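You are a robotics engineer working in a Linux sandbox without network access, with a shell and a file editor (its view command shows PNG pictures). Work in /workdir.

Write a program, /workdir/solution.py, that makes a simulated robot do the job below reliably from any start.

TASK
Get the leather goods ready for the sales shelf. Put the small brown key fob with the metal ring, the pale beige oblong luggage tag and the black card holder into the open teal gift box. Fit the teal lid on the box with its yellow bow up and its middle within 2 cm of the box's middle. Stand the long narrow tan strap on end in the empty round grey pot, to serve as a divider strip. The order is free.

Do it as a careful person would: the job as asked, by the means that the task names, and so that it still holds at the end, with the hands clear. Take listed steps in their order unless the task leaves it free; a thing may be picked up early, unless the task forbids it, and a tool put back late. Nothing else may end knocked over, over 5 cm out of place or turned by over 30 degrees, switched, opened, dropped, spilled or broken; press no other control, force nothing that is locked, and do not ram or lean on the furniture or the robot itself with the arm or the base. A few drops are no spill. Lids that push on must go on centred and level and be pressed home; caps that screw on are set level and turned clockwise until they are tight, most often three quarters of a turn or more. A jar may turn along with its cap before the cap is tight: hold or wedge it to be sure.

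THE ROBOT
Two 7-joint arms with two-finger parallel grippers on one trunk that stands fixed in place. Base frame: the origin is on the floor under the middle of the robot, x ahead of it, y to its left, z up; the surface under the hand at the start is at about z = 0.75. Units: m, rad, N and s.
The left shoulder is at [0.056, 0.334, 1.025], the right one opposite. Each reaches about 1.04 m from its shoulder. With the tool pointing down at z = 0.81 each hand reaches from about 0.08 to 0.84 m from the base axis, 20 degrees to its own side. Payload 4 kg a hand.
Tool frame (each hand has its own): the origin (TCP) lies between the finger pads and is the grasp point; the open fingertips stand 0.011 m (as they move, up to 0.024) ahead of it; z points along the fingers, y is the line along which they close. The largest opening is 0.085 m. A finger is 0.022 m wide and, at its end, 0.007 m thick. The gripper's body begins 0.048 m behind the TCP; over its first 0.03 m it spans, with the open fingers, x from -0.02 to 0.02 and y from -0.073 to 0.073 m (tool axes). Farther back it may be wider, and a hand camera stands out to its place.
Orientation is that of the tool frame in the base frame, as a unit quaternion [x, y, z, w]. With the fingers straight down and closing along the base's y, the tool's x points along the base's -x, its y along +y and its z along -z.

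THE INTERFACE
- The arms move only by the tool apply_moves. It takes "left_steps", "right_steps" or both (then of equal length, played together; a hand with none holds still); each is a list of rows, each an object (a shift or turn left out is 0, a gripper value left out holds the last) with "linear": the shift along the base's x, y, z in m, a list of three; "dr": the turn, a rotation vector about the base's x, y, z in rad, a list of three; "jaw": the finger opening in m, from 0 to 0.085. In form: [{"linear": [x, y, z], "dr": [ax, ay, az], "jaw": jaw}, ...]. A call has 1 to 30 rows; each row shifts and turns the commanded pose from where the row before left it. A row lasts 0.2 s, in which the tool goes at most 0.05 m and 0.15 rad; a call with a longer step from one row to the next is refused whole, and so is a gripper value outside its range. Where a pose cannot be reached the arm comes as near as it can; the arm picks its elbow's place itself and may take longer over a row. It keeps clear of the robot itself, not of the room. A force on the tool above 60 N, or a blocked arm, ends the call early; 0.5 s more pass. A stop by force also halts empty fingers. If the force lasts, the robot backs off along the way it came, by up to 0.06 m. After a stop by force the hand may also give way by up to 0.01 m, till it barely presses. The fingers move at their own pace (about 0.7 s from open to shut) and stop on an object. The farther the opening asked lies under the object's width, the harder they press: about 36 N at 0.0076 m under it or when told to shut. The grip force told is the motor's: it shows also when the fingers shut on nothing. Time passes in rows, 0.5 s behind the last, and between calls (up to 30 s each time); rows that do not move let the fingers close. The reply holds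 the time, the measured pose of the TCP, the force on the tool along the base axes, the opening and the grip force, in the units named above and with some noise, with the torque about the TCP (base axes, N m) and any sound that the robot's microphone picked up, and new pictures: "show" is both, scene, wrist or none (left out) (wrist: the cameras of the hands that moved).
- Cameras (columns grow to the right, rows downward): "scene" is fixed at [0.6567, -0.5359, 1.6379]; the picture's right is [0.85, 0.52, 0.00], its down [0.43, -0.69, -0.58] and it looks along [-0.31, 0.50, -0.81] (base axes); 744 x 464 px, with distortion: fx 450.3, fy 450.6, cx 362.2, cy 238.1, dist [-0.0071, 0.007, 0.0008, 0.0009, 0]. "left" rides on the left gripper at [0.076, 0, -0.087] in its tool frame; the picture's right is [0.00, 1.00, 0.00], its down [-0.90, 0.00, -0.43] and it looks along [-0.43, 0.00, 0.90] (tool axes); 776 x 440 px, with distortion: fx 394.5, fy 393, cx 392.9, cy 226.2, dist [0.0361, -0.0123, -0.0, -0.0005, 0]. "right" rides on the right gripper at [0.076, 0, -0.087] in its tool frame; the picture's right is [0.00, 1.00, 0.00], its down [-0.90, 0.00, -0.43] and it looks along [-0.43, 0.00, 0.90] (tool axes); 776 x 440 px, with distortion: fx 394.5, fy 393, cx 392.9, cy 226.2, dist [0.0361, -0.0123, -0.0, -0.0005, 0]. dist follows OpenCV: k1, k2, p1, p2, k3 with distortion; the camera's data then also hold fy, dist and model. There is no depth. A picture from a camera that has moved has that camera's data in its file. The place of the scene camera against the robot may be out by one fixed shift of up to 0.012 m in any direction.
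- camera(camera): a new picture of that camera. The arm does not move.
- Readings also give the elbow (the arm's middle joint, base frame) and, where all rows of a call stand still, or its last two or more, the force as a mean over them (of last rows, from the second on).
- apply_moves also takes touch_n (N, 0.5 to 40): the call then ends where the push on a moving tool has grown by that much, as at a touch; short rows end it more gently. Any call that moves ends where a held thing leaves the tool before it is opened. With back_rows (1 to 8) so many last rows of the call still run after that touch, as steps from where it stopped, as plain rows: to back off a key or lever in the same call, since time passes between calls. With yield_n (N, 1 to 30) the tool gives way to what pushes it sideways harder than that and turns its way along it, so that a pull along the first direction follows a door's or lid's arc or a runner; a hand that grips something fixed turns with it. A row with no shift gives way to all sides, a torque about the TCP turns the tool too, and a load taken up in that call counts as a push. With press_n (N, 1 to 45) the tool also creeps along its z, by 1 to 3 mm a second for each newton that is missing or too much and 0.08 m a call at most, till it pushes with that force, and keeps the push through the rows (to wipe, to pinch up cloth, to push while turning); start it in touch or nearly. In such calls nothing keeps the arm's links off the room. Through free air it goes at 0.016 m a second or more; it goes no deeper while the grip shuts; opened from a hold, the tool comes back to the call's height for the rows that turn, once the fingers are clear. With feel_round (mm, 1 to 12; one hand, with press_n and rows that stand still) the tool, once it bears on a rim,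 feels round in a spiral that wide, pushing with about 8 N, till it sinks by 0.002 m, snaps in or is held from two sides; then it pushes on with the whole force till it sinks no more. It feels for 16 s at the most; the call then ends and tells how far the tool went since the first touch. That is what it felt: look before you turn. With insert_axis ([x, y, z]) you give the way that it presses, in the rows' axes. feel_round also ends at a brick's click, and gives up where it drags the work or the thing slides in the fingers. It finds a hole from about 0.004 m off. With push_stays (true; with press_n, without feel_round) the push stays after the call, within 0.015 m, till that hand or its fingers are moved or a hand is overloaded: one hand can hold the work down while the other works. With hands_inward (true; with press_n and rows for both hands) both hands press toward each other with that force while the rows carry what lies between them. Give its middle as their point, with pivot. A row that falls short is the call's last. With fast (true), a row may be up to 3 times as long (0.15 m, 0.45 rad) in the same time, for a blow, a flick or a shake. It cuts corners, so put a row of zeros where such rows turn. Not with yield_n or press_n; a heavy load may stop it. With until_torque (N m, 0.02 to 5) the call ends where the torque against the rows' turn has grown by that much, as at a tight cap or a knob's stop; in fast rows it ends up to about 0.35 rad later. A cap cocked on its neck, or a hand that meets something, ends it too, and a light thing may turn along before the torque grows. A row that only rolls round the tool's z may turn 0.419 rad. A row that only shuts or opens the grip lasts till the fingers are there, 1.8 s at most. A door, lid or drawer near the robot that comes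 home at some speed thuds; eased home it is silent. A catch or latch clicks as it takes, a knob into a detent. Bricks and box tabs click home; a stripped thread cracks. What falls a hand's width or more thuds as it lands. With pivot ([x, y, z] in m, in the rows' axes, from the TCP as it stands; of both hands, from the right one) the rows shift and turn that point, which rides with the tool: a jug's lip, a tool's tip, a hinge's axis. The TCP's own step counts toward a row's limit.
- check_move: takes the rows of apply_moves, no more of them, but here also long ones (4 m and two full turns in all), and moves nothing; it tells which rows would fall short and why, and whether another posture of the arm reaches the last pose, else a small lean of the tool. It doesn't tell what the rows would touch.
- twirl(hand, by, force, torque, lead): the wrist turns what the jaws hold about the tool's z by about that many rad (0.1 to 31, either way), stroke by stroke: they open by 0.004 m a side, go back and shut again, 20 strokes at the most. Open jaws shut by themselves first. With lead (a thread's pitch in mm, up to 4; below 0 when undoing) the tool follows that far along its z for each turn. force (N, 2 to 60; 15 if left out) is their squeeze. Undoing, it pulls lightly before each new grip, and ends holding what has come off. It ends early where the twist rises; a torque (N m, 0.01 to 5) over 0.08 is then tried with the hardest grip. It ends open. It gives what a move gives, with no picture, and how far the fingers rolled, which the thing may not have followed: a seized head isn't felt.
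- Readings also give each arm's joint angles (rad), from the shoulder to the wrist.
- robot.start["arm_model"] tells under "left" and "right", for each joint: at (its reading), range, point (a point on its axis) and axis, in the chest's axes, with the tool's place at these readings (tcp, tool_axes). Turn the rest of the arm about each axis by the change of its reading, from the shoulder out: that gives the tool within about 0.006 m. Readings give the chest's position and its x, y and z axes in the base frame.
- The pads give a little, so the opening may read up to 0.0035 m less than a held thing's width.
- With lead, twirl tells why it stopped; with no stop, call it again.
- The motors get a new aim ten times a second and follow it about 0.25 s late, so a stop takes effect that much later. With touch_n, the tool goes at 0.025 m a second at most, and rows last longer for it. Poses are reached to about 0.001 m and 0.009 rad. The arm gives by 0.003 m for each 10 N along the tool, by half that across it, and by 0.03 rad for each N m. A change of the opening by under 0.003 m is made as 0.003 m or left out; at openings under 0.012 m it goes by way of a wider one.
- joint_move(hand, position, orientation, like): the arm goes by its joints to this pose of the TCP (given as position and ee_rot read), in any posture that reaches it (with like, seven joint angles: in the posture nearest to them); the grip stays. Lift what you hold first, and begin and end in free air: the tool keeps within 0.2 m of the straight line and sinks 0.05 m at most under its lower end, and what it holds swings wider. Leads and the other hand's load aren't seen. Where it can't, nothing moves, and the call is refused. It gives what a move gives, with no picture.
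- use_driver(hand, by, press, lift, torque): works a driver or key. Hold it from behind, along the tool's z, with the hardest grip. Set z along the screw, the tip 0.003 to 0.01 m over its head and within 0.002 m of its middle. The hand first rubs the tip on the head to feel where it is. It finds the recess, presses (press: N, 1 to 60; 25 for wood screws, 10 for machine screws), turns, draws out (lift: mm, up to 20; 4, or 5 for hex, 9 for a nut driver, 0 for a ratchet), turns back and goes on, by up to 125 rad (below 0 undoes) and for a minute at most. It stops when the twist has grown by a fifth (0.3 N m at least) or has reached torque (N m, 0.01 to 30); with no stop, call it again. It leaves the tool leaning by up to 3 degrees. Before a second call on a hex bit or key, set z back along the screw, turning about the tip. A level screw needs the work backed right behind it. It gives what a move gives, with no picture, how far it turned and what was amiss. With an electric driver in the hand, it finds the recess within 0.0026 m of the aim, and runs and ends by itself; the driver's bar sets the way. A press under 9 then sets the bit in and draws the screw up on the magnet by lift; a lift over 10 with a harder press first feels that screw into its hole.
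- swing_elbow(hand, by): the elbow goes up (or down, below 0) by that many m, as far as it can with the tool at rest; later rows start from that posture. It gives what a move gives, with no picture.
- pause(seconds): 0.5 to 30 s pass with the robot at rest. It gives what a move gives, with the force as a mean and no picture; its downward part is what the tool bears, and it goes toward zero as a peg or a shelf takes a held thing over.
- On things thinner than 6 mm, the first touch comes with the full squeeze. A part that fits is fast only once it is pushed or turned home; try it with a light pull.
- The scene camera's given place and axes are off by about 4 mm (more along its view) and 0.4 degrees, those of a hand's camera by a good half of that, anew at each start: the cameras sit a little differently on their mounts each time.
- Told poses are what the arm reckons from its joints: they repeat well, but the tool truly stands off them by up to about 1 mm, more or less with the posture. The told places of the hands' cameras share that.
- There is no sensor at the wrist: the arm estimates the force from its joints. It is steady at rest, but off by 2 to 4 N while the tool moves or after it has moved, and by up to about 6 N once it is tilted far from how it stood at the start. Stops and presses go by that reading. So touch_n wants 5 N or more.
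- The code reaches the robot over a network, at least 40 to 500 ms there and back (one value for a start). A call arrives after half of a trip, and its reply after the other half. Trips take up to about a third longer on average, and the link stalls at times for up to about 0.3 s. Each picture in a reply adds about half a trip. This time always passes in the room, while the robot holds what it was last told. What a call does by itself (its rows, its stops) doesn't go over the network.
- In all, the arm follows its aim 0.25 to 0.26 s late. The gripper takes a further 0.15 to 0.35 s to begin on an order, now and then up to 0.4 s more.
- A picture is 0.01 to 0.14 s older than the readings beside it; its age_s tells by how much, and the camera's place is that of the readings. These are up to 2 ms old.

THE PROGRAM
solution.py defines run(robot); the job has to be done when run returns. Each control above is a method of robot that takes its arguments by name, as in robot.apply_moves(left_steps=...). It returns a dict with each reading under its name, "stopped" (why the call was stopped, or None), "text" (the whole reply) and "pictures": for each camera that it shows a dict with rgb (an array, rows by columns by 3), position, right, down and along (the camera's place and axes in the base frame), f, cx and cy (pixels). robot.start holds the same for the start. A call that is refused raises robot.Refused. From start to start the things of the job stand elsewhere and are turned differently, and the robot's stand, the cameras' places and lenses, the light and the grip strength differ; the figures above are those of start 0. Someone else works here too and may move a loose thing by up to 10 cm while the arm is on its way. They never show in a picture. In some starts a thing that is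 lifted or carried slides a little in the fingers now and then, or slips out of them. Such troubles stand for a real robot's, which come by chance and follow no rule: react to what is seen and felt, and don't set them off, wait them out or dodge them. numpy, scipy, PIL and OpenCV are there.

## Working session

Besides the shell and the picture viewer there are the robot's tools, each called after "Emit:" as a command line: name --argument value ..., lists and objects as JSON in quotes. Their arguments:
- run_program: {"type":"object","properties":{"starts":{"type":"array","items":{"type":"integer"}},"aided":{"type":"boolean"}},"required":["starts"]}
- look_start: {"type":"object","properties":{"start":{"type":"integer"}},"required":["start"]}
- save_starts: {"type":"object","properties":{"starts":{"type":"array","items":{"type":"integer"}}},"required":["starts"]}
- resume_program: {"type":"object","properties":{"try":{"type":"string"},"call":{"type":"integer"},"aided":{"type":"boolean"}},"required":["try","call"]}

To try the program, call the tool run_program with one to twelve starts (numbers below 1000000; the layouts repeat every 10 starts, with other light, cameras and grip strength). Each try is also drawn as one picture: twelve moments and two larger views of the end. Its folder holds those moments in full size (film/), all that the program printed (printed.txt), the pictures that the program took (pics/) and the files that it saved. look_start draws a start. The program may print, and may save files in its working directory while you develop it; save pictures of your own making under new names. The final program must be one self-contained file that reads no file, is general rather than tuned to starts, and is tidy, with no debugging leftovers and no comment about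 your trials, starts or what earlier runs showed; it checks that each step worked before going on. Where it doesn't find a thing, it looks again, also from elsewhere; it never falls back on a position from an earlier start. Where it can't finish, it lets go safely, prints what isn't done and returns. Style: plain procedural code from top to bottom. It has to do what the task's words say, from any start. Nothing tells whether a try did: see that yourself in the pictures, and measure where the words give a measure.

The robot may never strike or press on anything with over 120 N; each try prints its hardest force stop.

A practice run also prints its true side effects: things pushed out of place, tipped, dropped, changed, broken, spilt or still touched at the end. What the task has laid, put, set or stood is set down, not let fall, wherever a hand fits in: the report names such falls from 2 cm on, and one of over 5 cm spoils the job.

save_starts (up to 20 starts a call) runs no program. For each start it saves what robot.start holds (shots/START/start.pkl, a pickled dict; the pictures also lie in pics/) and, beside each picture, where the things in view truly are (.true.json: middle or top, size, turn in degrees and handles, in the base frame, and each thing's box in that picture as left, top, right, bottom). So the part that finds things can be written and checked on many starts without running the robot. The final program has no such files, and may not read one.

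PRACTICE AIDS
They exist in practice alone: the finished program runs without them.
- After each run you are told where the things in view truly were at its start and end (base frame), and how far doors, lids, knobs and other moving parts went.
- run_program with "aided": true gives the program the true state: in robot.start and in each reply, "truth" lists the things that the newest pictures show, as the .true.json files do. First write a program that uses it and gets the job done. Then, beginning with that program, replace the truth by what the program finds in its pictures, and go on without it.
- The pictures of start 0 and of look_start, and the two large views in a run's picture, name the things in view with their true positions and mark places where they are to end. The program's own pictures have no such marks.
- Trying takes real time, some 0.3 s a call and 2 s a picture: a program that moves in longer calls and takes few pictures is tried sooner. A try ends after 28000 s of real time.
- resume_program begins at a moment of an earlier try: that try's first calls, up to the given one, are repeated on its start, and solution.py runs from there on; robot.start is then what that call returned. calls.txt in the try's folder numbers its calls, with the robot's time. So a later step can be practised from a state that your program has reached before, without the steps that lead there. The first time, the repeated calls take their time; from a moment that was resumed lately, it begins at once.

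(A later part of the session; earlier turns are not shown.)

```bash
cd /workdir; sed -n 850,1270p dev/sol.py
```

```text
    return np.vstack([hand_points(GRIPS[load['name']]['width']), carry(load['held'], THINGS[load['name']]['body'])])


def hazard(job, hand, path):
    """A cost for carrying the load along the path. Every step counts: the more, the higher it is and the less open
    and within reach the table on which the load would land if it slipped."""
    name, held = job['loads'][hand]['name'], job['loads'][hand]['held']
    places = swept(path, held[None, :3, 3])
    lengths, heights = np.linalg.norm(np.diff(places, axis=0), axis=2) + 0.001, places[1:, :, 2] - TABLE
    ring = np.vstack([circle(0.5, 0, 6), circle(1, 0, 12)])[:, :3] * (THINGS[name]['half'][0] + 0.2 * heights[..., None])
    ground = (places[1:] + ring - heights[..., None] * UP).reshape(-1, 3)
    far = np.min([np.hypot(*from_shoulder(either, ground)[:, :2].T) for either in SIDE], 0) > REACH
    tall = gaps(job['where'], ground, [*GOODS, 'strap', name]) < 0.005
    taken = ~is_open(job, ground, [name]) + 2 * (tall | far)
    return np.sum(lengths * (0.02 + 0.6 * heights + taken.reshape(len(lengths), -1).mean(1, keepdims=True)))


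def within_stretch(hand, path, shortest=0.27, longest=0.73):
    stretch = np.linalg.norm(from_shoulder(hand, swept(path, [-0.31 * UP])), axis=-1)
    return shortest < stretch.min() and stretch.max() < longest


def routes(job, hand, ending):
    """Paths that lift the load and carry it level to the stances of the ending, best first, as (cost, path)."""
    start, found = job['aim'][hand], []
    first = at_height(start, ending[0][2])
    way = ending[0] - first
    aside = heading(np.arctan2(way[1], way[0]) + np.pi / 2)
    cost = hazard(job, hand, [start, first]) + hazard(job, hand, ending[:1] + ending[:-1])
    for share in (0.1, 0.3, 0.5, 0.7, 0.9):
        for offset in np.arange(-0.24, 0.25, 0.03):
            leg = [first, shifted(first + share * way, aside * offset), ending[0]]
            if abs(offset) < 0.02 + np.linalg.norm(way[:2]) and within_stretch(hand, leg):
                found.append((cost + hazard(job, hand, leg), leg[:2] + ending))
    return sorted(found, key=lambda route: route[0])


def is_clear(job, hand, path):
    """Whether the hand and its load pass the known things, and go low only where the table is open."""
    points, skip = swept(path, loaded_points(job, hand)).reshape(-1, 3), [job['loads'][hand]['name']]
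    low = points[points[:, 2] < TABLE + 0.07]
    return room(job, points, skip) > 0.01 and (not len(low) or is_open(job, low, skip).mean() > 0.9)


def midway_stance(job, hand):
    """The stance that sets the load down on open table, where both hands have room and a short way to it."""
    start, name, found = job['aim'][hand], job['loads'][hand]['name'], []
    points = carry(stance_pose(start), loaded_points(job, hand))
    for place in lattice(np.arange(0.34, 0.66, 0.02), np.arange(-0.24, 0.25, 0.02), [start[2]]):
        placed = points + place - start[:3]
        spans = [np.hypot(*from_shoulder(either, place)[:2]) for either in SIDE]
        surroundings = is_open(job, place + patch(0.09, 0.09, 0, 9, 9), [name]).mean()
        if max(spans) < REACH - 0.03 and room(job, placed, [name]) > 0.02:
            found.append((max(spans) - 2 * surroundings, np.r_[place, start[3:]]))
    return min(found, key=lambda spot: spot[0], default=(0, start))[1]


def box_entry(job, hand):
    """The stance in which the fingers and their load stand on the box's floor, along its diagonal."""
    name, held = job['loads'][hand]['name'], job['loads'][hand]['held']
    box, width = job['where']['box'], GRIPS[name]['width'] + 0.007
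    whole = hand_points(width)
    points = np.vstack([whole[whole[:, 2] > fingertip(width) - 0.095], carry(held, THINGS[name]['body'])])
    diagonal = nearest(yaw_of(box) + np.pi / 4, np.pi / 2, placing_yaw(job, hand, box[:3, 3]))
    found = []
    for yaw in diagonal + np.arange(-0.12, 0.13, 0.02):
        inside = points @ stance_pose(np.r_[0, 0, 0, yaw, 0, 0])[:3, :3].T @ box[:3, :3]
        low, high = inside.min(0), inside.max(0)
        position = carry(box, [-(low[0] + high[0]) / 2, -(low[1] + high[1]) / 2, FLOOR - low[2]])
        found.append(((high - low)[:2].max(), np.r_[position, yaw, 0, 0]))
    return min(found, key=lambda entry: entry[0])[1]


def over_box(job, hand):
    return shifted(box_entry(job, hand), (RIM + 0.02 - TABLE - FLOOR) * UP)


def box_entries(job, hand):
    """Endings that bring the load broadside over the middle of a wall, and turn it only over the box's mouth."""
    entry, above, found = box_entry(job, hand), over_box(job, hand), []
    outside = 0.085 + THINGS[job['loads'][hand]['name']]['half'][1]
    for way in yaw_of(job['where']['box']) + np.arange(4) * np.pi / 2:
        square = np.r_[above[:3], nearest(way + np.pi / 2, np.pi, entry[3]), 0, 0]
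        found.append([shifted(square, heading(way) * outside), square, above, entry])
    return found


def pot_entries(job, hand):
    """Endings that bring the held strap to a spot near the pot, turn it upright about its foot and stand it in
    there, leaning a little away from the hand."""
    pot, points, found = job['where']['pot'][:3, 3], loaded_points(job, hand), []
    foot, head = sorted(carry(job['loads'][hand]['held'], [[-0.065, 0, 0.0015], [0.065, 0, 0.0015]]), key=lambda end: end[0])
    level, upright = job['aim'][hand][4], np.pi / 2 - 0.2 - np.arctan2(foot[2] - head[2], head[0] - foot[0])
    inward = -heading(wrist_yaw(hand, pot, 0))
    for yaw in wrist_yaw(hand, pot, np.arange(1.0, 5.4, 0.3)):
        for spot in (-0.056 * heading(yaw), 0.12 * inward, 0.22 * inward):
            for height in (0.035, 0.14):
                ending = []
                for away, z, share in ((1, height, 0), (1, max(height, 0.06), 0.25), (1, max(height, 0.1), 0.5),
                                       (0.55, 0.105, 0.75), (0, 0.1, 1), (0, FLOOR + 0.001, 1)):
                    place = pot - 0.004 * heading(yaw) + away * spot + UP * z
                    stance = np.r_[place, yaw, level + share * (upright - level), 0]
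                    ending.append(shifted(stance, -stance_pose(stance)[:3, :3] @ foot))
                free = room(job, carry(stance_pose(ending[-1]), points), ['strap', 'pot'])
                if free > 0.012 and within_stretch(hand, ending[-2:], 0.32, 0.68) and within_stretch(hand, ending):
                    found.append(ending)
    return found


# ---------------------------------------------------------------- taking and putting

def lower(job, hand, stance, beyond):
    """Go straight down to the stance and at most so far beyond it, until the hand feels a touch; an early touch
    counts only if it comes again. Returns how far above the stance it stopped, or infinity if it left the line."""
    for _ in range(3):
        start = at_height(job['aim'][hand], stance[2] + 0.012)
        if job['aim'][hand][2] <= start[2] or move(job, hand, start, step=0.005, touch=7):
            move(job, hand, at_height(start, stance[2] - beyond), step=0.002, touch=6)
        early = touched(job) and job['aim'][hand][2] > stance[2] + 0.003
        if not early or not move(job, hand, shifted(job['aim'][hand], -0.005 * UP), step=0.002, touch=7):
            break
    gap = tool_pose(job, hand)[:3, 3] - stance[:3]
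    return gap[2] if np.hypot(*gap[:2]) < 0.006 else np.inf


def make_room(job, hand, name):
    """Slide a flat piece away from what stands too near it, with the shut fingertips pressed on its middle."""
    for _, stance, shift in slides(job, hand, name)[:8]:
        if in_reach(job, hand, [at_height(stance, CLEAR - 0.03), stance, shifted(stance, shift)]):
            if travel(job, hand, at_height(stance, CLEAR - 0.03), 0.0) and lower(job, hand, stance, 0.008) < 0.01:
                pressing = shifted(job['aim'][hand], -0.0025 * UP)
                move(job, hand, pressing)
                move(job, hand, shifted(pressing, shift), step=0.005)
                job['where'][name] = pose_of(shift) @ job['where'][name]
            rise(job, hand)
            return


def in_fingers(view, name, held):
    """The held thing's pose in the tool frame as the view shows it, or None if it has shifted far."""
    pose, quality, _ = fit_thing(view, name, view['tool'] @ held, GRIPPED if name == 'lid' else LYING,
                                 (0.009, 0.005, 0.003, 0.002) if name == 'lid' else (0.007, 0.004))
    now = np.linalg.inv(view['tool']) @ pose
    change = np.linalg.inv(held) @ now
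    steady = np.linalg.norm(change[:3, 3]) < 0.014 and Rotation.from_matrix(change[:3, :3]).magnitude() < 0.1
    return now if quality > 0.5 and steady else None


def take(job, name, target):
    """Grip the thing where it lies. Returns the hand that has it, or None."""
    grip, before, hand = GRIPS[name], job['where'][name], choose_hand(job, name, target)
    rest(job, other(hand))
    rest(job, hand)
    stance = choose_grasp(job, hand, name)
    if look_over(job, hand, name, wrist_yaw(hand, before[:3, 3], 1) if stance is None else stance[3]) is None:
        search(job, name)
        return None
    pose = job['where'][name]
    if np.linalg.norm(pose[:3, 3] - before[:3, 3]) > 0.03:
        return None
    stance = choose_grasp(job, hand, name)
    if stance is None:
        make_room(job, hand, name)
        return None
    above = at_height(stance, max(CLEAR - 0.03, stance[2] + 0.05))
    if not move(job, hand, above, jaw=grip['open']) or lower(job, hand, stance, 0.006) > 0.009:
        job['blocked'].append(stance)
        rise(job, hand)
        return None

    seen, quality, visible = fit_thing(past_tall_things(job, look(job, hand), name), name, pose, reaches=(0.005, 0.003))
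    if visible < 0.4:
        seen = pose
    elif quality < 0.3 or np.linalg.norm(seen[:2, 3] - pose[:2, 3]) > 0.004:
        rise(job, hand)
        return None
    advance = (fingertip(grip['width']) - fingertip(grip['open'])) * np.cos(stance[4])
    move(job, hand, shifted(job['aim'][hand], UP * (advance + (0.001 if grip['z'] else -0.0005))))
    set_jaw(job, hand, 0.0)
    held = np.linalg.inv(tool_pose(job, hand)) @ seen
    held[1, 3] = 0
    job['loads'][hand] = {'name': name, 'from': job['aim'][hand], 'held': held}
    if holds(job, hand, name) and not span(job, hand, target) > REACH > span(job, other(hand), target):
        return hand
    if holds(job, hand, name):
        hand_over(job, hand)
    put_back(job, hand)
    return None


def bring(job, hand, endings):
    """Carry the load in one go, by the best route that is clear and in reach, to the last stance but one of an ending.
    Returns that ending's last stance if the hand got there."""
    start = job['aim'][hand]
    choices = [routes(job, hand, ending) for ending in endings if is_clear(job, hand, ending[:-1])]
    for choice in sorted(filter(None, choices), key=lambda choice: choice[0][0]):
        path = next((path for _, path in choice[:12] if is_clear(job, hand, path[:3])), None)
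        if path is not None and in_reach(job, hand, path):
            lift = shifted(start, 0.007 * UP), shifted(start, 0.02 * UP)
            return path[-1] if move(job, hand, *lift, *path[:-1]) else None
    job['blocked'].append(start)
    return None


def hand_over(job, hand):
    """Carry the load to where the other hand can take it; that is then its place to be put back."""
    stance = midway_stance(job, hand)
    if bring(job, hand, [[shifted(stance, (RIM + 0.02 - TABLE) * UP), stance]]) is not None:
        job['loads'][hand]['from'] = stance


def let_go(job, hand, width):
    """Open the fingers so far and lift the hand clear. The load is noted as lying under the hand."""
    load = job['loads'].pop(hand)
    pose = tool_pose(job, hand) @ load['held']
    job['where'][load['name']] = flat_pose(np.r_[pose[:2, 3], TABLE], yaw_of(pose))
    set_jaw(job, hand, width)
    rise(job, hand)


def put_back(job, hand):
    """Set down what the hand still has where it was taken from."""
    load, height = job['loads'][hand], max(CLEAR, job['aim'][hand][2])
    for stance in (job['aim'][hand], load['from'], load['from']):
        if grips(job, hand) and np.linalg.norm(job['aim'][hand][:2] - load['from'][:2]) > 0.005:
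            move(job, hand, at_height(stance, height))
            settle(job, hand)
    if grips(job, hand):
        lower(job, hand, load['from'], 0.004)
    let_go(job, hand, min(0.085, opening(job, hand) + 0.012))


def look_past_load(job, hand, stance):
    """From the stance, measure how the load lies in the fingers and where the box stands. The load is put back if
    the box has gone, or if it is the lid and hangs askew. True if all is as expected."""
    load, before = job['loads'][hand], job['where']['box']
    if np.linalg.norm(job['aim'][hand] - stance) > 0.003:
        rise(job, hand, stance[2])
        move(job, hand, stance)
    view = look(job, hand)
    held = in_fingers(view, load['name'], load['held'])
    if not holds(job, hand, load['name']) or (held is None and load['name'] == 'lid'):
        put_back(job, hand)
        return False
    if held is not None:
        load['held'] = held
    view = hide(view, carry(view['tool'] @ load['held'], THINGS[load['name']]['body']), 3)
    pose, quality, visible = fit_thing(view, 'box', before)
    if quality > 0.35 and visible > 0.15:
        job['where']['box'] = pose
    elif not notice(job, view, 'box', 0.4):
        put_back(job, hand)
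        search(job, 'box')
        return False
    return np.linalg.norm(job['where']['box'][:3, 3] - before[:3, 3]) < 0.01


def home_in(job, hand, stance, step=0.04, touch=None):
    """Go to the stance and make up for what the arm is then off by. True if the hand got there."""
    if not move(job, hand, stance, step=step, touch=touch):
        return False
    settle(job, hand)
    return move(job, hand, stance)


def lay_in_box(job, hand):
    """Set the hand's load down on what is in the box."""
    name = job['loads'][hand]['name']
    for most in (0.012, 0.012, 0.012, 0.025, 0.04, 0.05):
        if hand in job['loads'] and look_past_load(job, hand, over_box(job, hand)):
            stance = shifted(box_entry(job, hand), 0.01 * UP)
            if home_in(job, hand, over_box(job, hand)) and lower(job, hand, stance, 0.014) < most:
                let_go(job, hand, GRIPS[name]['width'] + 0.007)


def hand_at(job, name):
    return min(SIDE, key=lambda hand: np.linalg.norm(job['aim'][hand][:2] - job['where'][name][:2, 3]))


def lies_in_box(job, name):
    """Whether the piece's colour shows in the box, seen from above."""
    hand = hand_at(job, 'box')
    view = look_over(job, hand, 'box', job['aim'][hand][3])
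    if view is None and search(job, 'box'):
        view = look_over(job, hand, 'box', job['aim'][hand][3])
    if view is None:
        return False
    if THINGS[name]['colour'] == 'black':
        return np.mean(light_at(view, carry(job['where']['box'], patch(0.058, 0.058, FLOOR, 40, 40))) < -1.15) > 0.15
    mouth = project(view, carry(job['where']['box'], patch(0.057, 0.057, RIM - TABLE, 50, 50)))
    return mask_at(coloured(view, THINGS[name]['colour']), mouth).mean() > 14 * np.prod(THINGS[name]['half'])


def pack(job, name):
    hand = take(job, name, 'box')
    if hand and bring(job, hand, box_entries(job, hand)) is not None:
        lay_in_box(job, hand)


def lid_stance(job, hand, z, offset=(0, 0)):
    """The stance that holds the lid level and square over the box, with its lower edge at the height z."""
    box = job['where']['box']
    middle, yaw = np.r_[carry(box, [*offset, 0])[:2], z], placing_yaw(job, hand, box[:3, 3])
    stances = [stance_of(flat_pose(middle, yaw_of(box) + quarter * np.pi / 2) @ np.linalg.inv(job['loads'][hand]['held']), yaw)
               for quarter in range(4)]
    return min(stances, key=lambda stance: abs(stance[3] - yaw))


def lid_lookout(job, hand):
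    """The stance from which the camera sees the box's rim under the held lid."""
    stance = lid_stance(job, hand, RIM + 0.09)
    return drawn_in(hand, shifted(stance, heading(stance[3]) * 0.012))


def fit_lid(job, hand):
    """Lower the held lid over the rim and press it home. Where it catches on the rim, lift it and aim anew."""
    for offset in ((0, 0), (0, 0), (0, 0), (0.001, 0.001), (-0.001, -0.001), (0.001, -0.001), (-0.001, 0.001)):
        if hand not in job['loads'] or not look_past_load(job, hand, lid_lookout(job, hand)):
            continue
        stance = lid_stance(job, hand, RIM + 0.004, offset)
        seat = stance[2] - 0.004 - LID_DEPTH
        if move(job, hand, shifted(stance, 0.025 * UP)) and home_in(job, hand, stance, 0.005, 6):
            move(job, hand, at_height(stance, seat - 0.006), step=0.002, touch=5)
        if job['reading']['stopped'] and tool_pose(job, hand)[2, 3] < seat + LID_DEPTH / 2:
            move(job, hand, shifted(job['aim'][hand], -0.004 * UP), step=0.002)
            move(job, hand, shifted(job['aim'][hand], 0.004 * UP), step=0.002)
            let_go(job, hand, GRIPS['lid']['open'])


def lid_is_on(job, name):
    """Whether the lid sits level on the box, all the way down."""
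    hand = hand_at(job, 'box')
    if name not in job['where'] or (look_over(job, hand, name, job['aim'][hand][3]) is None and not search(job, name)):
        return False
    lid = job['where'][name]
    return abs(lid[2, 3] - RIM + LID_DEPTH) < 0.005 and lid[2, 2] > np.cos(0.06)


def close_box(job, name):
    hand = take(job, name, 'box')
    if hand:
        job['lid_moved'] = True
        if bring(job, hand, [[lid_lookout(job, hand), lid_stance(job, hand, RIM - LID_DEPTH)]]) is not None:
            fit_lid(job, hand)


def set_in_pot(job, hand, stance):
    """Lower the upright strap to the stance; let go if it got there and the pot's dark inside shows round its foot."""
    if lower(job, hand, stance, 0) < 0.008:
        bottom = carry(job['where']['pot'], patch(0.018, 0.018, FLOOR, 12, 12))
        if np.mean(light_at(look(job, hand), bottom) < -1.6) > 0.5:
            let_go(job, hand, 0.05)
    rise(job, hand, TABLE + 0.26)


def strap_stands(job, name):
    """Whether the strap shows in the pot's dark mouth, seen from above."""
    pot, hand = job['where']['pot'], hand_at(job, 'pot')
    mouth = patch(0.03, 0.03, THINGS['pot']['height'], 31, 31)
    mouth = carry(pot, mouth[np.hypot(*mouth[:, :2].T) < 0.029])
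    for yaw in wrist_yaw(hand, pot[:3, 3], np.array([2.6, 1.6, 0.6])):
        view = look_down(job, hand, pot[:3, 3] - 0.05 * heading(yaw), yaw)
        shown = mask_at(coloured(view, 'shaded tan'), project(view, mouth)).mean()
        if shown > 0.02 and np.mean(light_at(view, mouth) < -1.3) > 0.15:
            return True
    return False


def stand_strap(job, name):
    hand = choose_hand(job, 'pot', name)
    if look_over(job, hand, 'pot', wrist_yaw(hand, job['where']['pot'][:3, 3], 1.2)) is None and not search(job, 'pot'):
        return
    hand = take(job, name, 'pot')
    stance = bring(job, hand, pot_entries(job, hand)) if hand else None
    if stance is not None:
        set_in_pot(job, hand, stance)


def achieve(job, name, target, step, check):
    """Repeat a step until the check shows the thing at its target, as long as both can be found. True if it is there."""
    for _ in range(14):
        if not all(thing in job['where'] or search(job, thing) for thing in (target, name)):
            break
        step(job, name)
        for hand in list(job['loads']):
            put_back(job, hand)
        if near(job, name, target) and check(job, name):
            return True
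        if name not in job['where']:
            break
    return target in job['where'] and check(job, name)


def run(robot):
    job = {'robot': robot, 'reading': robot.start, 'aim': {}, 'mount': {}, 'mat': {}, 'survey': [], 'surveyed': {},
           'where': {}, 'loads': {}, 'blocked': [], 'lid_moved': False}
    left = [*GOODS, 'lid', 'strap']
    for hand in SIDE:
        job['aim'][hand] = stance_of(tool_pose(job, hand), 0)
    try:
        survey(job)
        for name in GOODS:
            if achieve(job, name, 'box', pack, lies_in_box):
                left.remove(name)
        if achieve(job, 'lid', 'box', close_box, lid_is_on):
            left.remove('lid')
        if achieve(job, 'strap', 'pot', stand_strap, strap_stands):
            left.remove('strap')
    except robot.Refused as refusal:
        print('The robot refused a move:', refusal)
    for hand in list(job['loads']):
        put_back(job, hand)
    for hand in SIDE:
        rest(job, hand)
    print('Not done: ' + ', '.join(left) if left else 'The goods are in the closed box and the strap stands in the pot.')
```

```bash
cd /workdir; cat dev/rs.py dev/jb.py dev/ed1.py dev/wrap.py dev/inject.py dev/build.sh dev/buildi.sh dev/inj.py dev/ev.py
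```

```text
import sys, pickle, importlib, numpy as np, cv2
sys.path.insert(0,'/workdir/dev')
import sol
from sol import *
np.set_printoptions(precision=4, suppress=True, linewidth=200)
class Run:
    def __init__(s, name):
        s.d = pickle.load(open(f'/workdir/runs/{name}/shots.pkl','rb')); s.shots = s.d['shots']
    def rgb(s, i): return cv2.imdecode(s.shots[i]['pic']['png'], 1)
    def view(s, i):
        sh = s.shots[i]; p = dict(sh['pic']); p['rgb'] = s.rgb(i)
        return sol.make_view(p, sh['tool'], sh['w'], s.d['mount'][sh['hand']], s.d['mat'][sh['hand']])
def sv(name, im): cv2.imwrite(f'/workdir/view/{name}.png', np.ascontiguousarray(im[..., ::-1]))
def tile(ims, cols=2, scale=1):
    ims = [cv2.resize(i, None, fx=scale, fy=scale, interpolation=cv2.INTER_AREA) if scale != 1 else i for i in ims]
    while len(ims) % cols: ims.append(np.zeros_like(ims[0]))
    return np.vstack([np.hstack(ims[i:i+cols]) for i in range(0, len(ims), cols)])
def label(im, t):
    im = im.copy(); cv2.putText(im, str(t), (6, 22), 0, 0.7, (255, 0, 0), 2); return im
def draw(im, view, pts, col=(255,0,255), r=1):
    for p in sol.project(view, pts): cv2.circle(im, (int(round(p[0]*16)), int(round(p[1]*16))), r*16, col, -1, cv2.LINE_AA, 4)
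    return im
if __name__ == '__main__':
    r = Run(sys.argv[1]); ids = [int(a) for a in sys.argv[2:]]
    sv('s', tile([label(r.rgb(i), i) for i in ids], 2 if len(ids) < 7 else 3, 1 if len(ids) < 7 else 0.66))
def edges(im,v,name,pose,reach):
    e,t,a,pm,vis,f=find_edges(v,THINGS[name],pose,reach)
    draw(im,v,carry(pose,e),(255,0,255),1)
    for p in t[f]: cv2.circle(im,(int(p[0]),int(p[1])),1,(255,255,0),-1)
    return im
def shot_before(run,pat):
    import re
    last=None; out=[]
    for l in open(f'/workdir/runs/{run}/log.txt'):
        m=re.search(r' shot (\d+)',l)
        if m: last=int(m.group(1))
        elif re.search(pat,l): out.append((last,l.strip()))
    return out
from rs import *
def job_of(name, at=10):
    r=Run(name); job={'survey':[], 'where':dict(r.shots[at]['where']), 'surveyed':dict(r.shots[10]['where']), 'loads':{}, 'blocked':[], 'aim':{}, 'lid_moved':False}
    for i in range(6):
        v=r.view(i); v['bare']=bare_table(v); v['rgb']=r.rgb(i); job['survey'].append(v)
    return r,job
S=0.003
def topmap(job):
    g=level_grid(S,TABLE,(0.15,0.9,-0.62,0.62)); im=np.zeros(g.shape,np.uint8)
    for v in job['survey'][::-1]:
        p=project(v,g); m=mask_at(v['clear'],p); im[m]=sample(v['rgb'],p)[m]
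    ground=g.reshape(-1,3); op=((seen_through(job,ground)|(gaps(job['surveyed'],ground)<0.02))&(gaps(job['where'],ground)>0.005)).reshape(g.shape[:2])
    im[~op]=im[~op]*0.5+np.array([127,0,0])
    return np.ascontiguousarray(im.transpose(1,0,2)[::-1,::-1])
def px(p): return (int(round((0.62-p[1])/S)), int(round((0.9-p[0])/S)))
if __name__=='__main__':
    ims=[]
    for k in range(10):
        r,job=job_of(f'016_start{k}'); im=topmap(job)
        for n,p in job['where'].items(): cv2.putText(im,n.split()[-1][:3],px(p[:3,3]),0,0.4,(0,0,255),1)
        ims.append(label(im,k))
    sv('s',tile(ims,3))
import re
s=open('sol.py').read()
def rep(a,b,n=1):
    global s
    assert s.count(a)==n,(a,s.count(a)); s=s.replace(a,b)
def fn(name,new):
    global s
    m=re.search(r'^def %s\(.*?(?=^\n\n(?:def |# ---|[A-Z_]+ = )|\Z)'%name,s,re.S|re.M); assert m,name
    s=s[:m.start()]+(new.strip('\n')+'\n' if new else '')+s[m.end()+(0 if new else 2):]
def done(): open('sol.py','w').write(s)


# ================= development logging (not part of the final program)
import pickle as _pk, traceback as _tb
np.set_printoptions(precision=4, suppress=True, linewidth=200)
_L = {'log': open('log.txt', 'w'), 'shots': [], 'T': {}, 'depth': 0, 'job': None, 'n': 0}
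_TN = {'key fob': 'leather key fob', 'luggage tag': 'leather luggage tag', 'strap': 'leather strap', 'card holder': 'plain card holder', 'lid': 'box lid', 'box': 'gift box', 'pot': 'brush pot'}
def _say(*a):
    j = _L['job']; print('%5.0f' % (j['reading']['t'] if j else 0), ' ' * _L['depth'], *a, file=_L['log'], flush=True)
def _f(v):
    if isinstance(v, np.ndarray) and v.shape == (4, 4):
        e = Rotation.from_matrix(v[:3, :3]).as_euler('ZYX', degrees=True); return 'P(%.4f %.4f %.4f|%.1f %.1f %.1f)' % (*v[:3, 3], *e)
    if isinstance(v, np.ndarray): return '[' + ' '.join('%.4g' % x for x in np.round(v.ravel()[:8], 4)) + ']'
    if isinstance(v, dict) or callable(v): return ''
    if isinstance(v, (tuple, list)): return '(' + ' '.join(_f(x) for x in v[:4]) + ')'
    if isinstance(v, (float, np.floating)): return '%.4g' % v
    return str(v)
def _why():
    r = _L['job']['reading']; s = r['stopped']
    if s and 'force on the tool changed' in s: return 'touch'
    return 'STOP ' + s[:160] if s else 'SHORT ' + ' '.join(' '.join(l for l in r['text'].split('\n') if not l.startswith(('t:', 'left_', 'right_', 'chest'))).split())[:260] + str(r['left_joint angles']) + str(r['right_joint angles'])
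def _wrap(name, pre=False, when=lambda r: True):
    f = globals()[name]
    def g(*a, **k):
        if a and isinstance(a[0], dict) and 'robot' in a[0]: _L['job'] = a[0]
        if pre: _say('>', name, *[_f(x) for x in a if name != 'bring']); _L['depth'] += 1
        try: r = f(*a, **k)
        finally: _L['depth'] -= pre
        if when(r): _say('<' if pre else '=', name, *([] if pre else [_f(x) for x in (a[:2] + a[-1:] if name == 'move' else a)]), '->', _f(r), *([_why(), _f(_L['job']['aim'][a[1]])] if name == 'move' else []))
        return r
    globals()[name] = g
_snapshot = snapshot
def snapshot(job, hand):
    aim = job['aim'][hand]; settle(job, hand); r = job['robot'].camera(camera=hand); pic = r['pictures'][hand]
    T = {n: t for n, m in _TN.items() for t in r.get('truth') or [] if t['name'] == m and 'centre' in t}
    p = dict(pic); p['png'] = cv2.imencode('.png', p.pop('rgb'))[1]
    _L['shots'].append({'pic': p, 'hand': hand, 'tool': tool_pose(job, hand), 'w': opening(job, hand), 'T': T, 'where': dict(job['where']), 'load': dict(job['loads'].get(hand, {}))})
    ch = {n: t for n, t in T.items() if n not in _L['T'] or np.abs(np.subtract(t['centre'], _L['T'][n]['centre'])).max() > .0015 or abs(t['yaw'] - _L['T'][n]['yaw']) > 1.5 or t['tilt'] != _L['T'][n]['tilt']}
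    _L['T'].update(ch)
    _say('shot', len(_L['shots']) - 1, hand, _f(job['aim'][hand]), 'off', _f(np.round((job['aim'][hand] - aim)[:3] * 1000, 1)), 'w', opening(job, hand), 'J', _f(np.round(job['reading'][hand + '_joint angles'], 1)), *['TRUE %s %s y%d t%d' % (n, t['centre'], t['yaw'], t['tilt']) for n, t in ch.items()])
    return pic, tool_pose(job, hand), opening(job, hand)
_fit = fit_thing
def fit_thing(view, name, pose, *a, **k):
    r = _fit(view, name, pose, *a, **k)
    if not _L.get('quiet'): _say('fit', name, _f(r))
    return r
_best = best_sighting
def best_sighting(*a, **k):
    _L['quiet'] = True; r = _best(*a, **k); _L['quiet'] = False
    if r[0] is not None and len(_L['shots']) > 10 or len(_L['shots']) == 10 and r[1] > 2: _say('sight', a[1], _f(r))
    return r
for _n in ('search', 'make_room', 'put_back', 'pack', 'close_box', 'stand_strap', 'bring', 'hand_over', 'set_in_pot'): _wrap(_n, True)
for _n in ('lower', 'in_fingers', 'choose_grasp', 'lid_is_on', 'strap_stands', 'lies_in_box', 'take', 'achieve'): _wrap(_n)
_wrap('move', when=lambda r: not r and _why() != 'touch'); _wrap('in_reach', when=lambda r: not r); _wrap('holds', when=lambda r: not r)
_mv = move
def move(job, hand, *path, **k):
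    if len(path) > 2: _say('path', hand, len(steps_along([job['aim'][hand], *path])), 'rows', *[_f(np.round(p[:5], 2)) for p in path[2:6]], '..', _f(np.round(path[-1][:5], 2)))
    r = _mv(job, hand, *path, **k)
    if len(path) > 2: _say('off', _f(np.round((tool_pose(job, hand)[:3, 3] - path[-1][:3]) * 1000, 1)))
    return r
_run = run
def run(robot):
    try: _run(robot)
    except Exception: _say(_tb.format_exc()); raise
    finally:
        j = _L['job']; _pk.dump({'shots': _L['shots'], 'mount': j['mount'], 'mat': j['mat'], 'where': j['where']}, open('shots.pkl', 'wb'))


# ================= fault injection (development only)
_rng = np.random.default_rng(); _left = {n: 3 for n in GOODS}; _left.update(strap=3, lid=0)
_mv2 = move
def move(job, hand, *path, **k):
    load = job['loads'].get(hand)
    if len(path) > 2 and load and _left[load['name']] > 0 and (load['name'] != 'luggage tag' or len(path) > 6):
        name = load['name']; _left[name] -= 1; kind = 'wall'
        path = list(path)
        if name == 'strap':
            st = steps_along([job['aim'][hand], *path]); i = len(st) - _rng.integers(2, 11); kind = 'pivot'
        elif name == 'lid':
            st = steps_along([job['aim'][hand], *path]); i = len(st) - _rng.integers(2, 7); kind = 'lid'
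        else:
            lid = job['where']['lid'][:3, 3]
            if _rng.random() < P_LID and np.hypot(*from_shoulder(hand, lid)[:2]) < 0.66:
                kind = 'onlid'; spot = np.r_[(lid + heading(_rng.uniform(0, 6.3)) * _rng.uniform(0.02, 0.1))[:2], path[2][2:]]
                st = steps_along([job['aim'][hand], *path[:3], spot]); st = np.vstack([st, st[-1:], st[-1:], st[-1:]]); i = len(st) - 3
            else:
                box = job['where']['box'][:3, 3]; d = _rng.uniform(0.075, 0.135); out = path[-3] - path[-2]; out /= np.linalg.norm(out)
                a = steps_along([job['aim'][hand], *path[:-3], path[-2] + out * (d + 0.04)]); i = len(a)
                st = np.vstack([a, [path[-2] + out * (d - 0.04 * j) for j in range(3)]]); kind += ' %.3f' % d
        st = st[:i + 3]; rows = rows_along(st); rows[i - 1]['jaw'] = min(0.085, GRIPS[name]['width'] + 0.025)
        for part in (rows[:-8], rows[-8:]):
            for j in range(0, len(part), 30):
                job['reading'] = job['robot'].apply_moves(**{hand + '_steps': part[j:j + 30]})
                if job['reading']['stopped']: break
            if job['reading']['stopped']: break
        arrived(job, hand, st[-1]); settle(job, hand); _say('INJECT', name, kind, _f(st[i]), job['reading']['stopped'])
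        return False
    return _mv2(job, hand, *path, **k)
#!/bin/sh
cd /workdir && cat dev/sol.py dev/wrap.py > solution.py && python -c "import ast;ast.parse(open('solution.py').read())"
#!/bin/sh
cd /workdir && cat dev/sol.py dev/wrap.py dev/inject.py > solution.py && echo "$1" >> solution.py && python -c "import ast;ast.parse(open('solution.py').read())"
import sys,re,glob,numpy as np
for run in sys.argv[1:]:
  for d in sorted(glob.glob(f'/workdir/runs/{run}_start*')):
    L=open(d+'/log.txt').read().split('\n'); T={}
    for i,l in enumerate(L):
        for m in re.finditer(r'TRUE ([a-z ]+) \[([^\]]*)\] y(-?\d+) t(\d+)',l): T[m[1]]=(np.array(m[2].split(','),float),int(m[3]),int(m[4]))
        m=re.search(r'INJECT (card holder|luggage tag|key fob|strap|lid) (\w+( [\d.]+)?)',l)
        if m:
            name=m[1]; st=None; ev=[]; end='?'
            for k in L[i+1:]:
                n=re.search(r'TRUE %s \[([^\]]*)\] y(-?\d+) t(\d+)'%name,k)
                if n and st is None: st=(np.array(n[1].split(','),float),n[3],re.search(r'shot (\d+)',k)[1])
                if '> search' in k: ev.append('S')
                if '> make_room' in k: ev.append('m')
                if '> free' in k: ev.append('F')
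                if '> put_back' in k: ev.append('b')
                if re.search('= take.*None',k): ev.append('?')
                if re.search('= take.*(left|right)',k): end='regrip'; break
                if '= achieve' in k: end='DONE' if 'True' in k else 'FAIL'; break
            rel=''
            if st:
                for t in ('box','lid','pot'):
                    if t in T and t!=name:
                        a=np.radians(T[t][1]); v=(st[0]-T[t][0])[:2]@np.array([[np.cos(a),-np.sin(a)],[np.sin(a),np.cos(a)]])
                        if np.hypot(*v)<.17: rel+=' %s(%.0f %.0f)'%(t,*(v*1000))
            print(d[-3:],l[:5],'%-6s %-11s'%(name.split()[-1],m[2]),st and 'z%.3f t%s shot %s'%(st[0][2],st[1],st[2]),rel,'|',''.join(ev)[1:],end)
import sys,re,glob
run=sys.argv[1]
for d in sorted(glob.glob(f'/workdir/runs/{run}_start*'),key=lambda d:int(d.split('start')[-1])):
    out=[]; cur=''; tk=0
    for l in open(d+'/log.txt'):
        t=l[:5].strip(); b=l[5:].strip()
        if b.startswith('> pack'): cur=b.split()[-1]
        elif b.startswith('> close'): cur='lid'
        elif b.startswith('> stand'): cur='strap'
        elif b.startswith('= take'):
            tk=int(t); out.append(f'{t}:{cur}' + ('+' if 'None' not in b else '?'))
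        elif 'left the tool' in b: out.append(f'{t}:LOST[{b.split("[")[-1].split()[2]}]')
        elif 'STOP' in b: out.append(f'{t}:STOP({b.split("hand): ")[-1][:30]})')
        elif 'SHORT' in b: out.append(f'{t}:short')
        elif b.startswith('> put_back'): out.append(f'{t}:back')
        elif b.startswith('> search'): out.append(f'{t}:search-{b.split()[-1]}')
        elif b.startswith('> make_room'): out.append(f'{t}:slide')
        elif b.startswith('= in_fingers') and b.endswith('None'): out.append(f'{t}:shifted')
        elif b.startswith('> hand_over'): out.append('relay')
        elif b.startswith('< bring') and b.endswith('None') and 'LOST' not in out[-1]: out.append('noroute')
        elif re.match('= (lies|lid_is|strap_st)',b): out.append('OK' if 'True' in b else 'no')
        elif 'Traceback' in b: out.append('CRASH')
    print(d.split('start')[-1],' '.join(out)[:int(sys.argv[2]) if len(sys.argv)>2 else 700])
```

```bash
cd /workdir; python dev/inj.py 018; python dev/ev.py 018 900; grep -n "force" runs/018_start110/printed.txt | head; ls runs/018_start110
```

```text
110   122 holder wall 0.109  z0.752 t177 shot 15  box(4 -111) | S? FAIL
110   274 tag    wall 0.134  z0.754 t0 shot 34  box(-3 128) lid(-99 -123) | ?m?m?m?m?m?m?m?m?m?m?m?m? FAIL
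110   499 fob    wall 0.107  z0.759 t3 shot 64  box(1 -117) | ?m?b? regrip
110   620 fob    wall 0.081  z0.754 t175 shot 74  box(-28 -88) | S?m??m??m??m?? FAIL
112    70 holder wall 0.133  z0.762 t9 shot 12  box(140 4) | ????????????? FAIL
112   433 tag    wall 0.101  z0.751 t0 shot 52  box(3 97) | S? FAIL
112   549 fob    wall 0.112  z0.757 t169 shot 71  box(-4 114) | ? regrip
112   591 fob    wall 0.097  z0.756 t175 shot 76  box(-11 83) | ?m??m?S?S? regrip
112   726 fob    wall 0.124  z0.754 t175 shot 89  box(-19 105) | ?m??m? FAIL
112   906 strap  pivot       z0.751 t0 shot 106  pot(-63 -156) | ? regrip
112   971 strap  pivot       z0.751 t180 shot 117  pot(-132 -45) | ? regrip
112  1033 strap  pivot       z0.751 t180 shot 128  | S? regrip
113    75 holder wall 0.133  z0.753 t0 shot 12  |  regrip
113   108 holder wall 0.092  z0.753 t0 shot 14  box(154 66) |  regrip
113   147 holder onlid       z0.802 t20 shot 16  lid(-13 -17) | S? FAIL
113   289 tag    wall 0.101  z0.751 t0 shot 34  | ? regrip
113   337 tag    wall 0.094  z0.751 t0 shot 37  box(-97 4) lid(114 101) | S? FAIL
113   478 fob    wall 0.096  z0.754 t175 shot 56  box(91 -39) | ??S?S?S?S?S?S?S?S?S?S?S? FAIL
113  1745 strap  pivot       z0.763 t0 shot 224  | ???????? regrip
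113  2090 strap  pivot       z0.766 t1 shot 246  pot(-94 -73) | S??? FAIL
115    81 holder wall 0.125  z0.753 t0 shot 12  box(104 2) | S? FAIL
115   247 tag    wall 0.114  z0.751 t180 shot 32  box(-139 37) | S? regrip
115   308 tag    wall 0.102  z0.751 t180 shot 38  box(-133 31) | m? regrip
115   380 tag    wall 0.125  z0.751 t180 shot 42  box(-148 27) | S? regrip
115   568 fob    wall 0.111  z0.758 t0 shot 57  box(89 3) | S???S?S?S?S?S?S?S?S?S?S? FAIL
115   927 strap  pivot       z0.751 t0 shot 109  box(49 143) lid(143 -49) | ? regrip
115   997 strap  pivot       z0.751 t0 shot 114  | ? regrip
115  1063 strap  pivot       z0.751 t180 shot 119  | S?? regrip
117    76 holder wall 0.109  z0.752 t177 shot 12  box(7 117) | S? FAIL
117   202 tag    onlid       z0.751 t0 shot 31  |  regrip
117   235 tag    onlid       z0.792 t22 shot 33  lid(11 38) | S? FAIL
117   356 fob    wall 0.097  z0.753 t0 shot 51  box(113 50) | ??m??m? regrip
117   479 fob    wall 0.080  z0.753 t0 shot 61  box(83 5) | S?S?S?S?S?S?S? FAIL
117   948 strap  pivot       z0.751 t0 shot 107  | ? regrip
117   996 strap  pivot       z0.751 t0 shot 112  | ? regrip
117  1051 strap  pivot       z0.751 t0 shot 117  | S? regrip
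118    68 holder wall 0.118  z0.783 t56 shot 12  box(-4 90) | S?S? FAIL
118   218 tag    wall 0.085  z0.751 t0 shot 37  box(-3 -96) lid(-123 -117) | S? FAIL
118   335 fob    onlid       z0.773 t33 shot 56  lid(-38 86) | m?m?m?m?m?m?m?m?m? regrip
118   558 fob    wall 0.100  z0.753 t0 shot 67  box(-18 163) | ? regrip
118   598 fob    wall 0.082  z0.754 t175 shot 71  box(-1 143) | ? FAIL
118   697 strap  pivot       z0.751 t0 shot 82  | ? regrip
118   763 strap  pivot       z0.815 t90 shot 87  pot(-3 44) | S? FAIL
110 77:holder? 84:holder? 113:holder+ noroute 122:back no 138:search-holder 226:holder? no 266:tag+ noroute 274:back no 289:tag? no 301:slide 301:tag? no 315:slide 315:tag? no 329:slide 329:tag? no 344:slide 344:tag? no 359:slide 359:tag? no 373:slide 373:tag? no 386:slide 386:tag? no 399:slide 399:tag? no 413:slide 413:tag? no 427:slide 427:tag? no 440:slide 440:tag? no 455:slide 455:tag? no no 492:fob+ noroute 499:back no 513:fob? no 524:slide 547:fob? no 579:back 584:fob? no 614:fob+ noroute 620:back no 635:search-fob 657:fob? no 672:slide 696:fob? 702:fob? no 713:slide 736:fob? 742:fob? no 755:slide 778:fob? 784:fob? no 796:slide 818:fob? 825:fob? no no 862:lid+ OK 904:search-strap 990:strap? no
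112 63:holder+ noroute 70:back no 86:holder? 109:holder? no 133:holder? no 157:holder? no 184:holder? no 210:holder? no 236:holder? no 262:holder? no 289:holder? no 313:holder? no 342:holder? no 372:holder? 399:holder? no no 427:tag+ noroute 433:back no 443:search-tag 512:tag? no 542:fob+ noroute 549:back no 560:fob? no 586:fob+ noroute 591:back no 603:fob? no 613:slide 637:fob? 644:fob? no 654:slide 677:fob? 684:search-fob 689:fob? 696:search-fob 700:fob? 721:fob+ noroute 726:back no 737:fob? no 746:slide 766:fob? 771:fob? no 782:slide 801:fob? no 827:lid+ OK 896:strap+ noroute 906:back no 930:strap? no 963:strap+ noroute 971:back no 990:strap? no 1024:strap+ noroute 1033:back no 1056:search-strap 1061:strap? 1085:strap+ OK
113 70:holder+ noroute 75:back 103:holder+ noroute 108:back 139:holder+ noroute 147:back 159:search-holder 250:holder? no 284:tag+ noroute 289:back 301:tag? 329:tag+ noroute 337:back no 352:search-tag 436:tag? no 471:fob+ noroute 478:back no 494:fob? 503:fob? no 516:search-fob 520:fob? no 532:search-fob 537:fob? no 548:search-fob 552:fob? no 564:search-fob 568:fob? no 579:search-fob 583:fob? no 594:search-fob 597:fob? no 608:search-fob 612:fob? no 623:search-fob 627:fob? no 638:search-fob 642:fob? no 654:search-fob 658:fob? no 670:search-fob 675:fob? no no 691:search-lid 739:lid? 749:search-lid 798:lid? 808:search-lid 854:lid? 871:search-lid 919:lid? 937:search-lid 1024:lid? 1040:search-lid 1086:lid? 1103:search-lid 1150:lid? 1168:search-lid 1219:lid? 1236:search-lid 1284:lid? 1302:search-lid 1349:lid? 1366:search-lid 1414:lid? 1431:search-lid 1478:lid? 1495:search-lid 1542:lid? 1559:search-
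115 73:holder+ noroute 81:back no 96:search-holder 180:holder? no 194:slide 214:tag? 239:tag+ noroute 247:back no 263:search-tag 266:tag? no 304:tag+ noroute 308:back no 325:slide 345:tag? 374:tag+ noroute 380:back no 394:search-tag 398:tag? 427:tag+ 430:LOST[0.8842] 430:back no 445:tag? no 458:slide 479:tag? 509:tag+ OK 559:fob+ noroute 568:back no 584:search-fob 619:fob? 628:fob? no 643:fob? no 656:search-fob 670:fob? no 687:search-fob 692:fob? no 707:search-fob 710:fob? no 725:search-fob 729:fob? no 740:search-fob 743:fob? no 757:search-fob 760:fob? no 771:search-fob 775:fob? no 786:search-fob 790:fob? no 802:search-fob 807:fob? no 818:search-fob 821:fob? no no 854:lid+ OK 917:strap+ noroute 927:back 952:strap? 987:strap+ noroute 997:back 1015:strap? 1048:strap+ noroute 1063:back no 1094:search-strap 1104:strap? 1115:strap? 1145:strap+ OK
117 70:holder+ noroute 76:back no 92:search-holder 166:holder? no 198:tag+ noroute 202:back 229:tag+ noroute 235:back 245:search-tag 321:tag? no 349:fob+ noroute 356:back no 370:fob? 380:fob? no 392:slide 411:fob? 417:fob? no 428:slide 446:fob? 474:fob+ noroute 479:back no 492:search-fob 509:fob? no 525:search-fob 528:fob? no 538:search-fob 541:fob? no 551:search-fob 555:fob? no 566:search-fob 570:fob? no 579:search-fob 582:fob? no 592:search-fob 596:fob? no no 626:lid? 651:lid? 662:search-lid 665:lid? 672:slide 684:lid? 690:slide 701:short 703:short 704:lid? 711:slide 724:lid? 731:slide 743:short 744:short 745:lid? 753:slide 768:lid? 775:slide 790:lid? 796:slide 810:short 812:short 813:lid? 820:slide 831:short 834:short 834:lid? 841:slide 852:short 854:short 854:lid? 861:slide 876:lid? 883:slide 899:lid? 906:search-lid no 941:strap+ noroute 948:back 963:strap? 990:strap+ noroute 996:back 10
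118 63:holder+ noroute 68:back no 81:search-holder 99:holder? no 111:search-holder 183:holder? no 211:tag+ noroute 218:back no 231:search-tag 301:tag? no 328:fob+ noroute 335:back 345:slide 359:fob? 366:slide 380:fob? 387:slide 401:fob? 408:slide 422:fob? 429:slide 443:fob? 450:slide 464:fob? 472:slide 486:fob? 493:slide 507:fob? 514:slide 527:fob? 551:fob+ noroute 558:back no 571:fob? 592:fob+ noroute 598:back no 612:fob? no no 641:lid+ OK 690:strap+ noroute 697:back 720:strap? 752:strap+ noroute 763:back no 793:search-strap 870:strap? no
calls.txt
film
film.png
log.txt
pics
printed.txt
shots.pkl
solution.py
```

```bash
cd /workdir; python dev/rs.py 018_start110 15 16 34 35 74 76; cp view/s.png view/a.png;  python dev/rs.py 018_start112 12 13 52 53 54 55; cp view/s.png view/b.png
```

```text
(no output)
```

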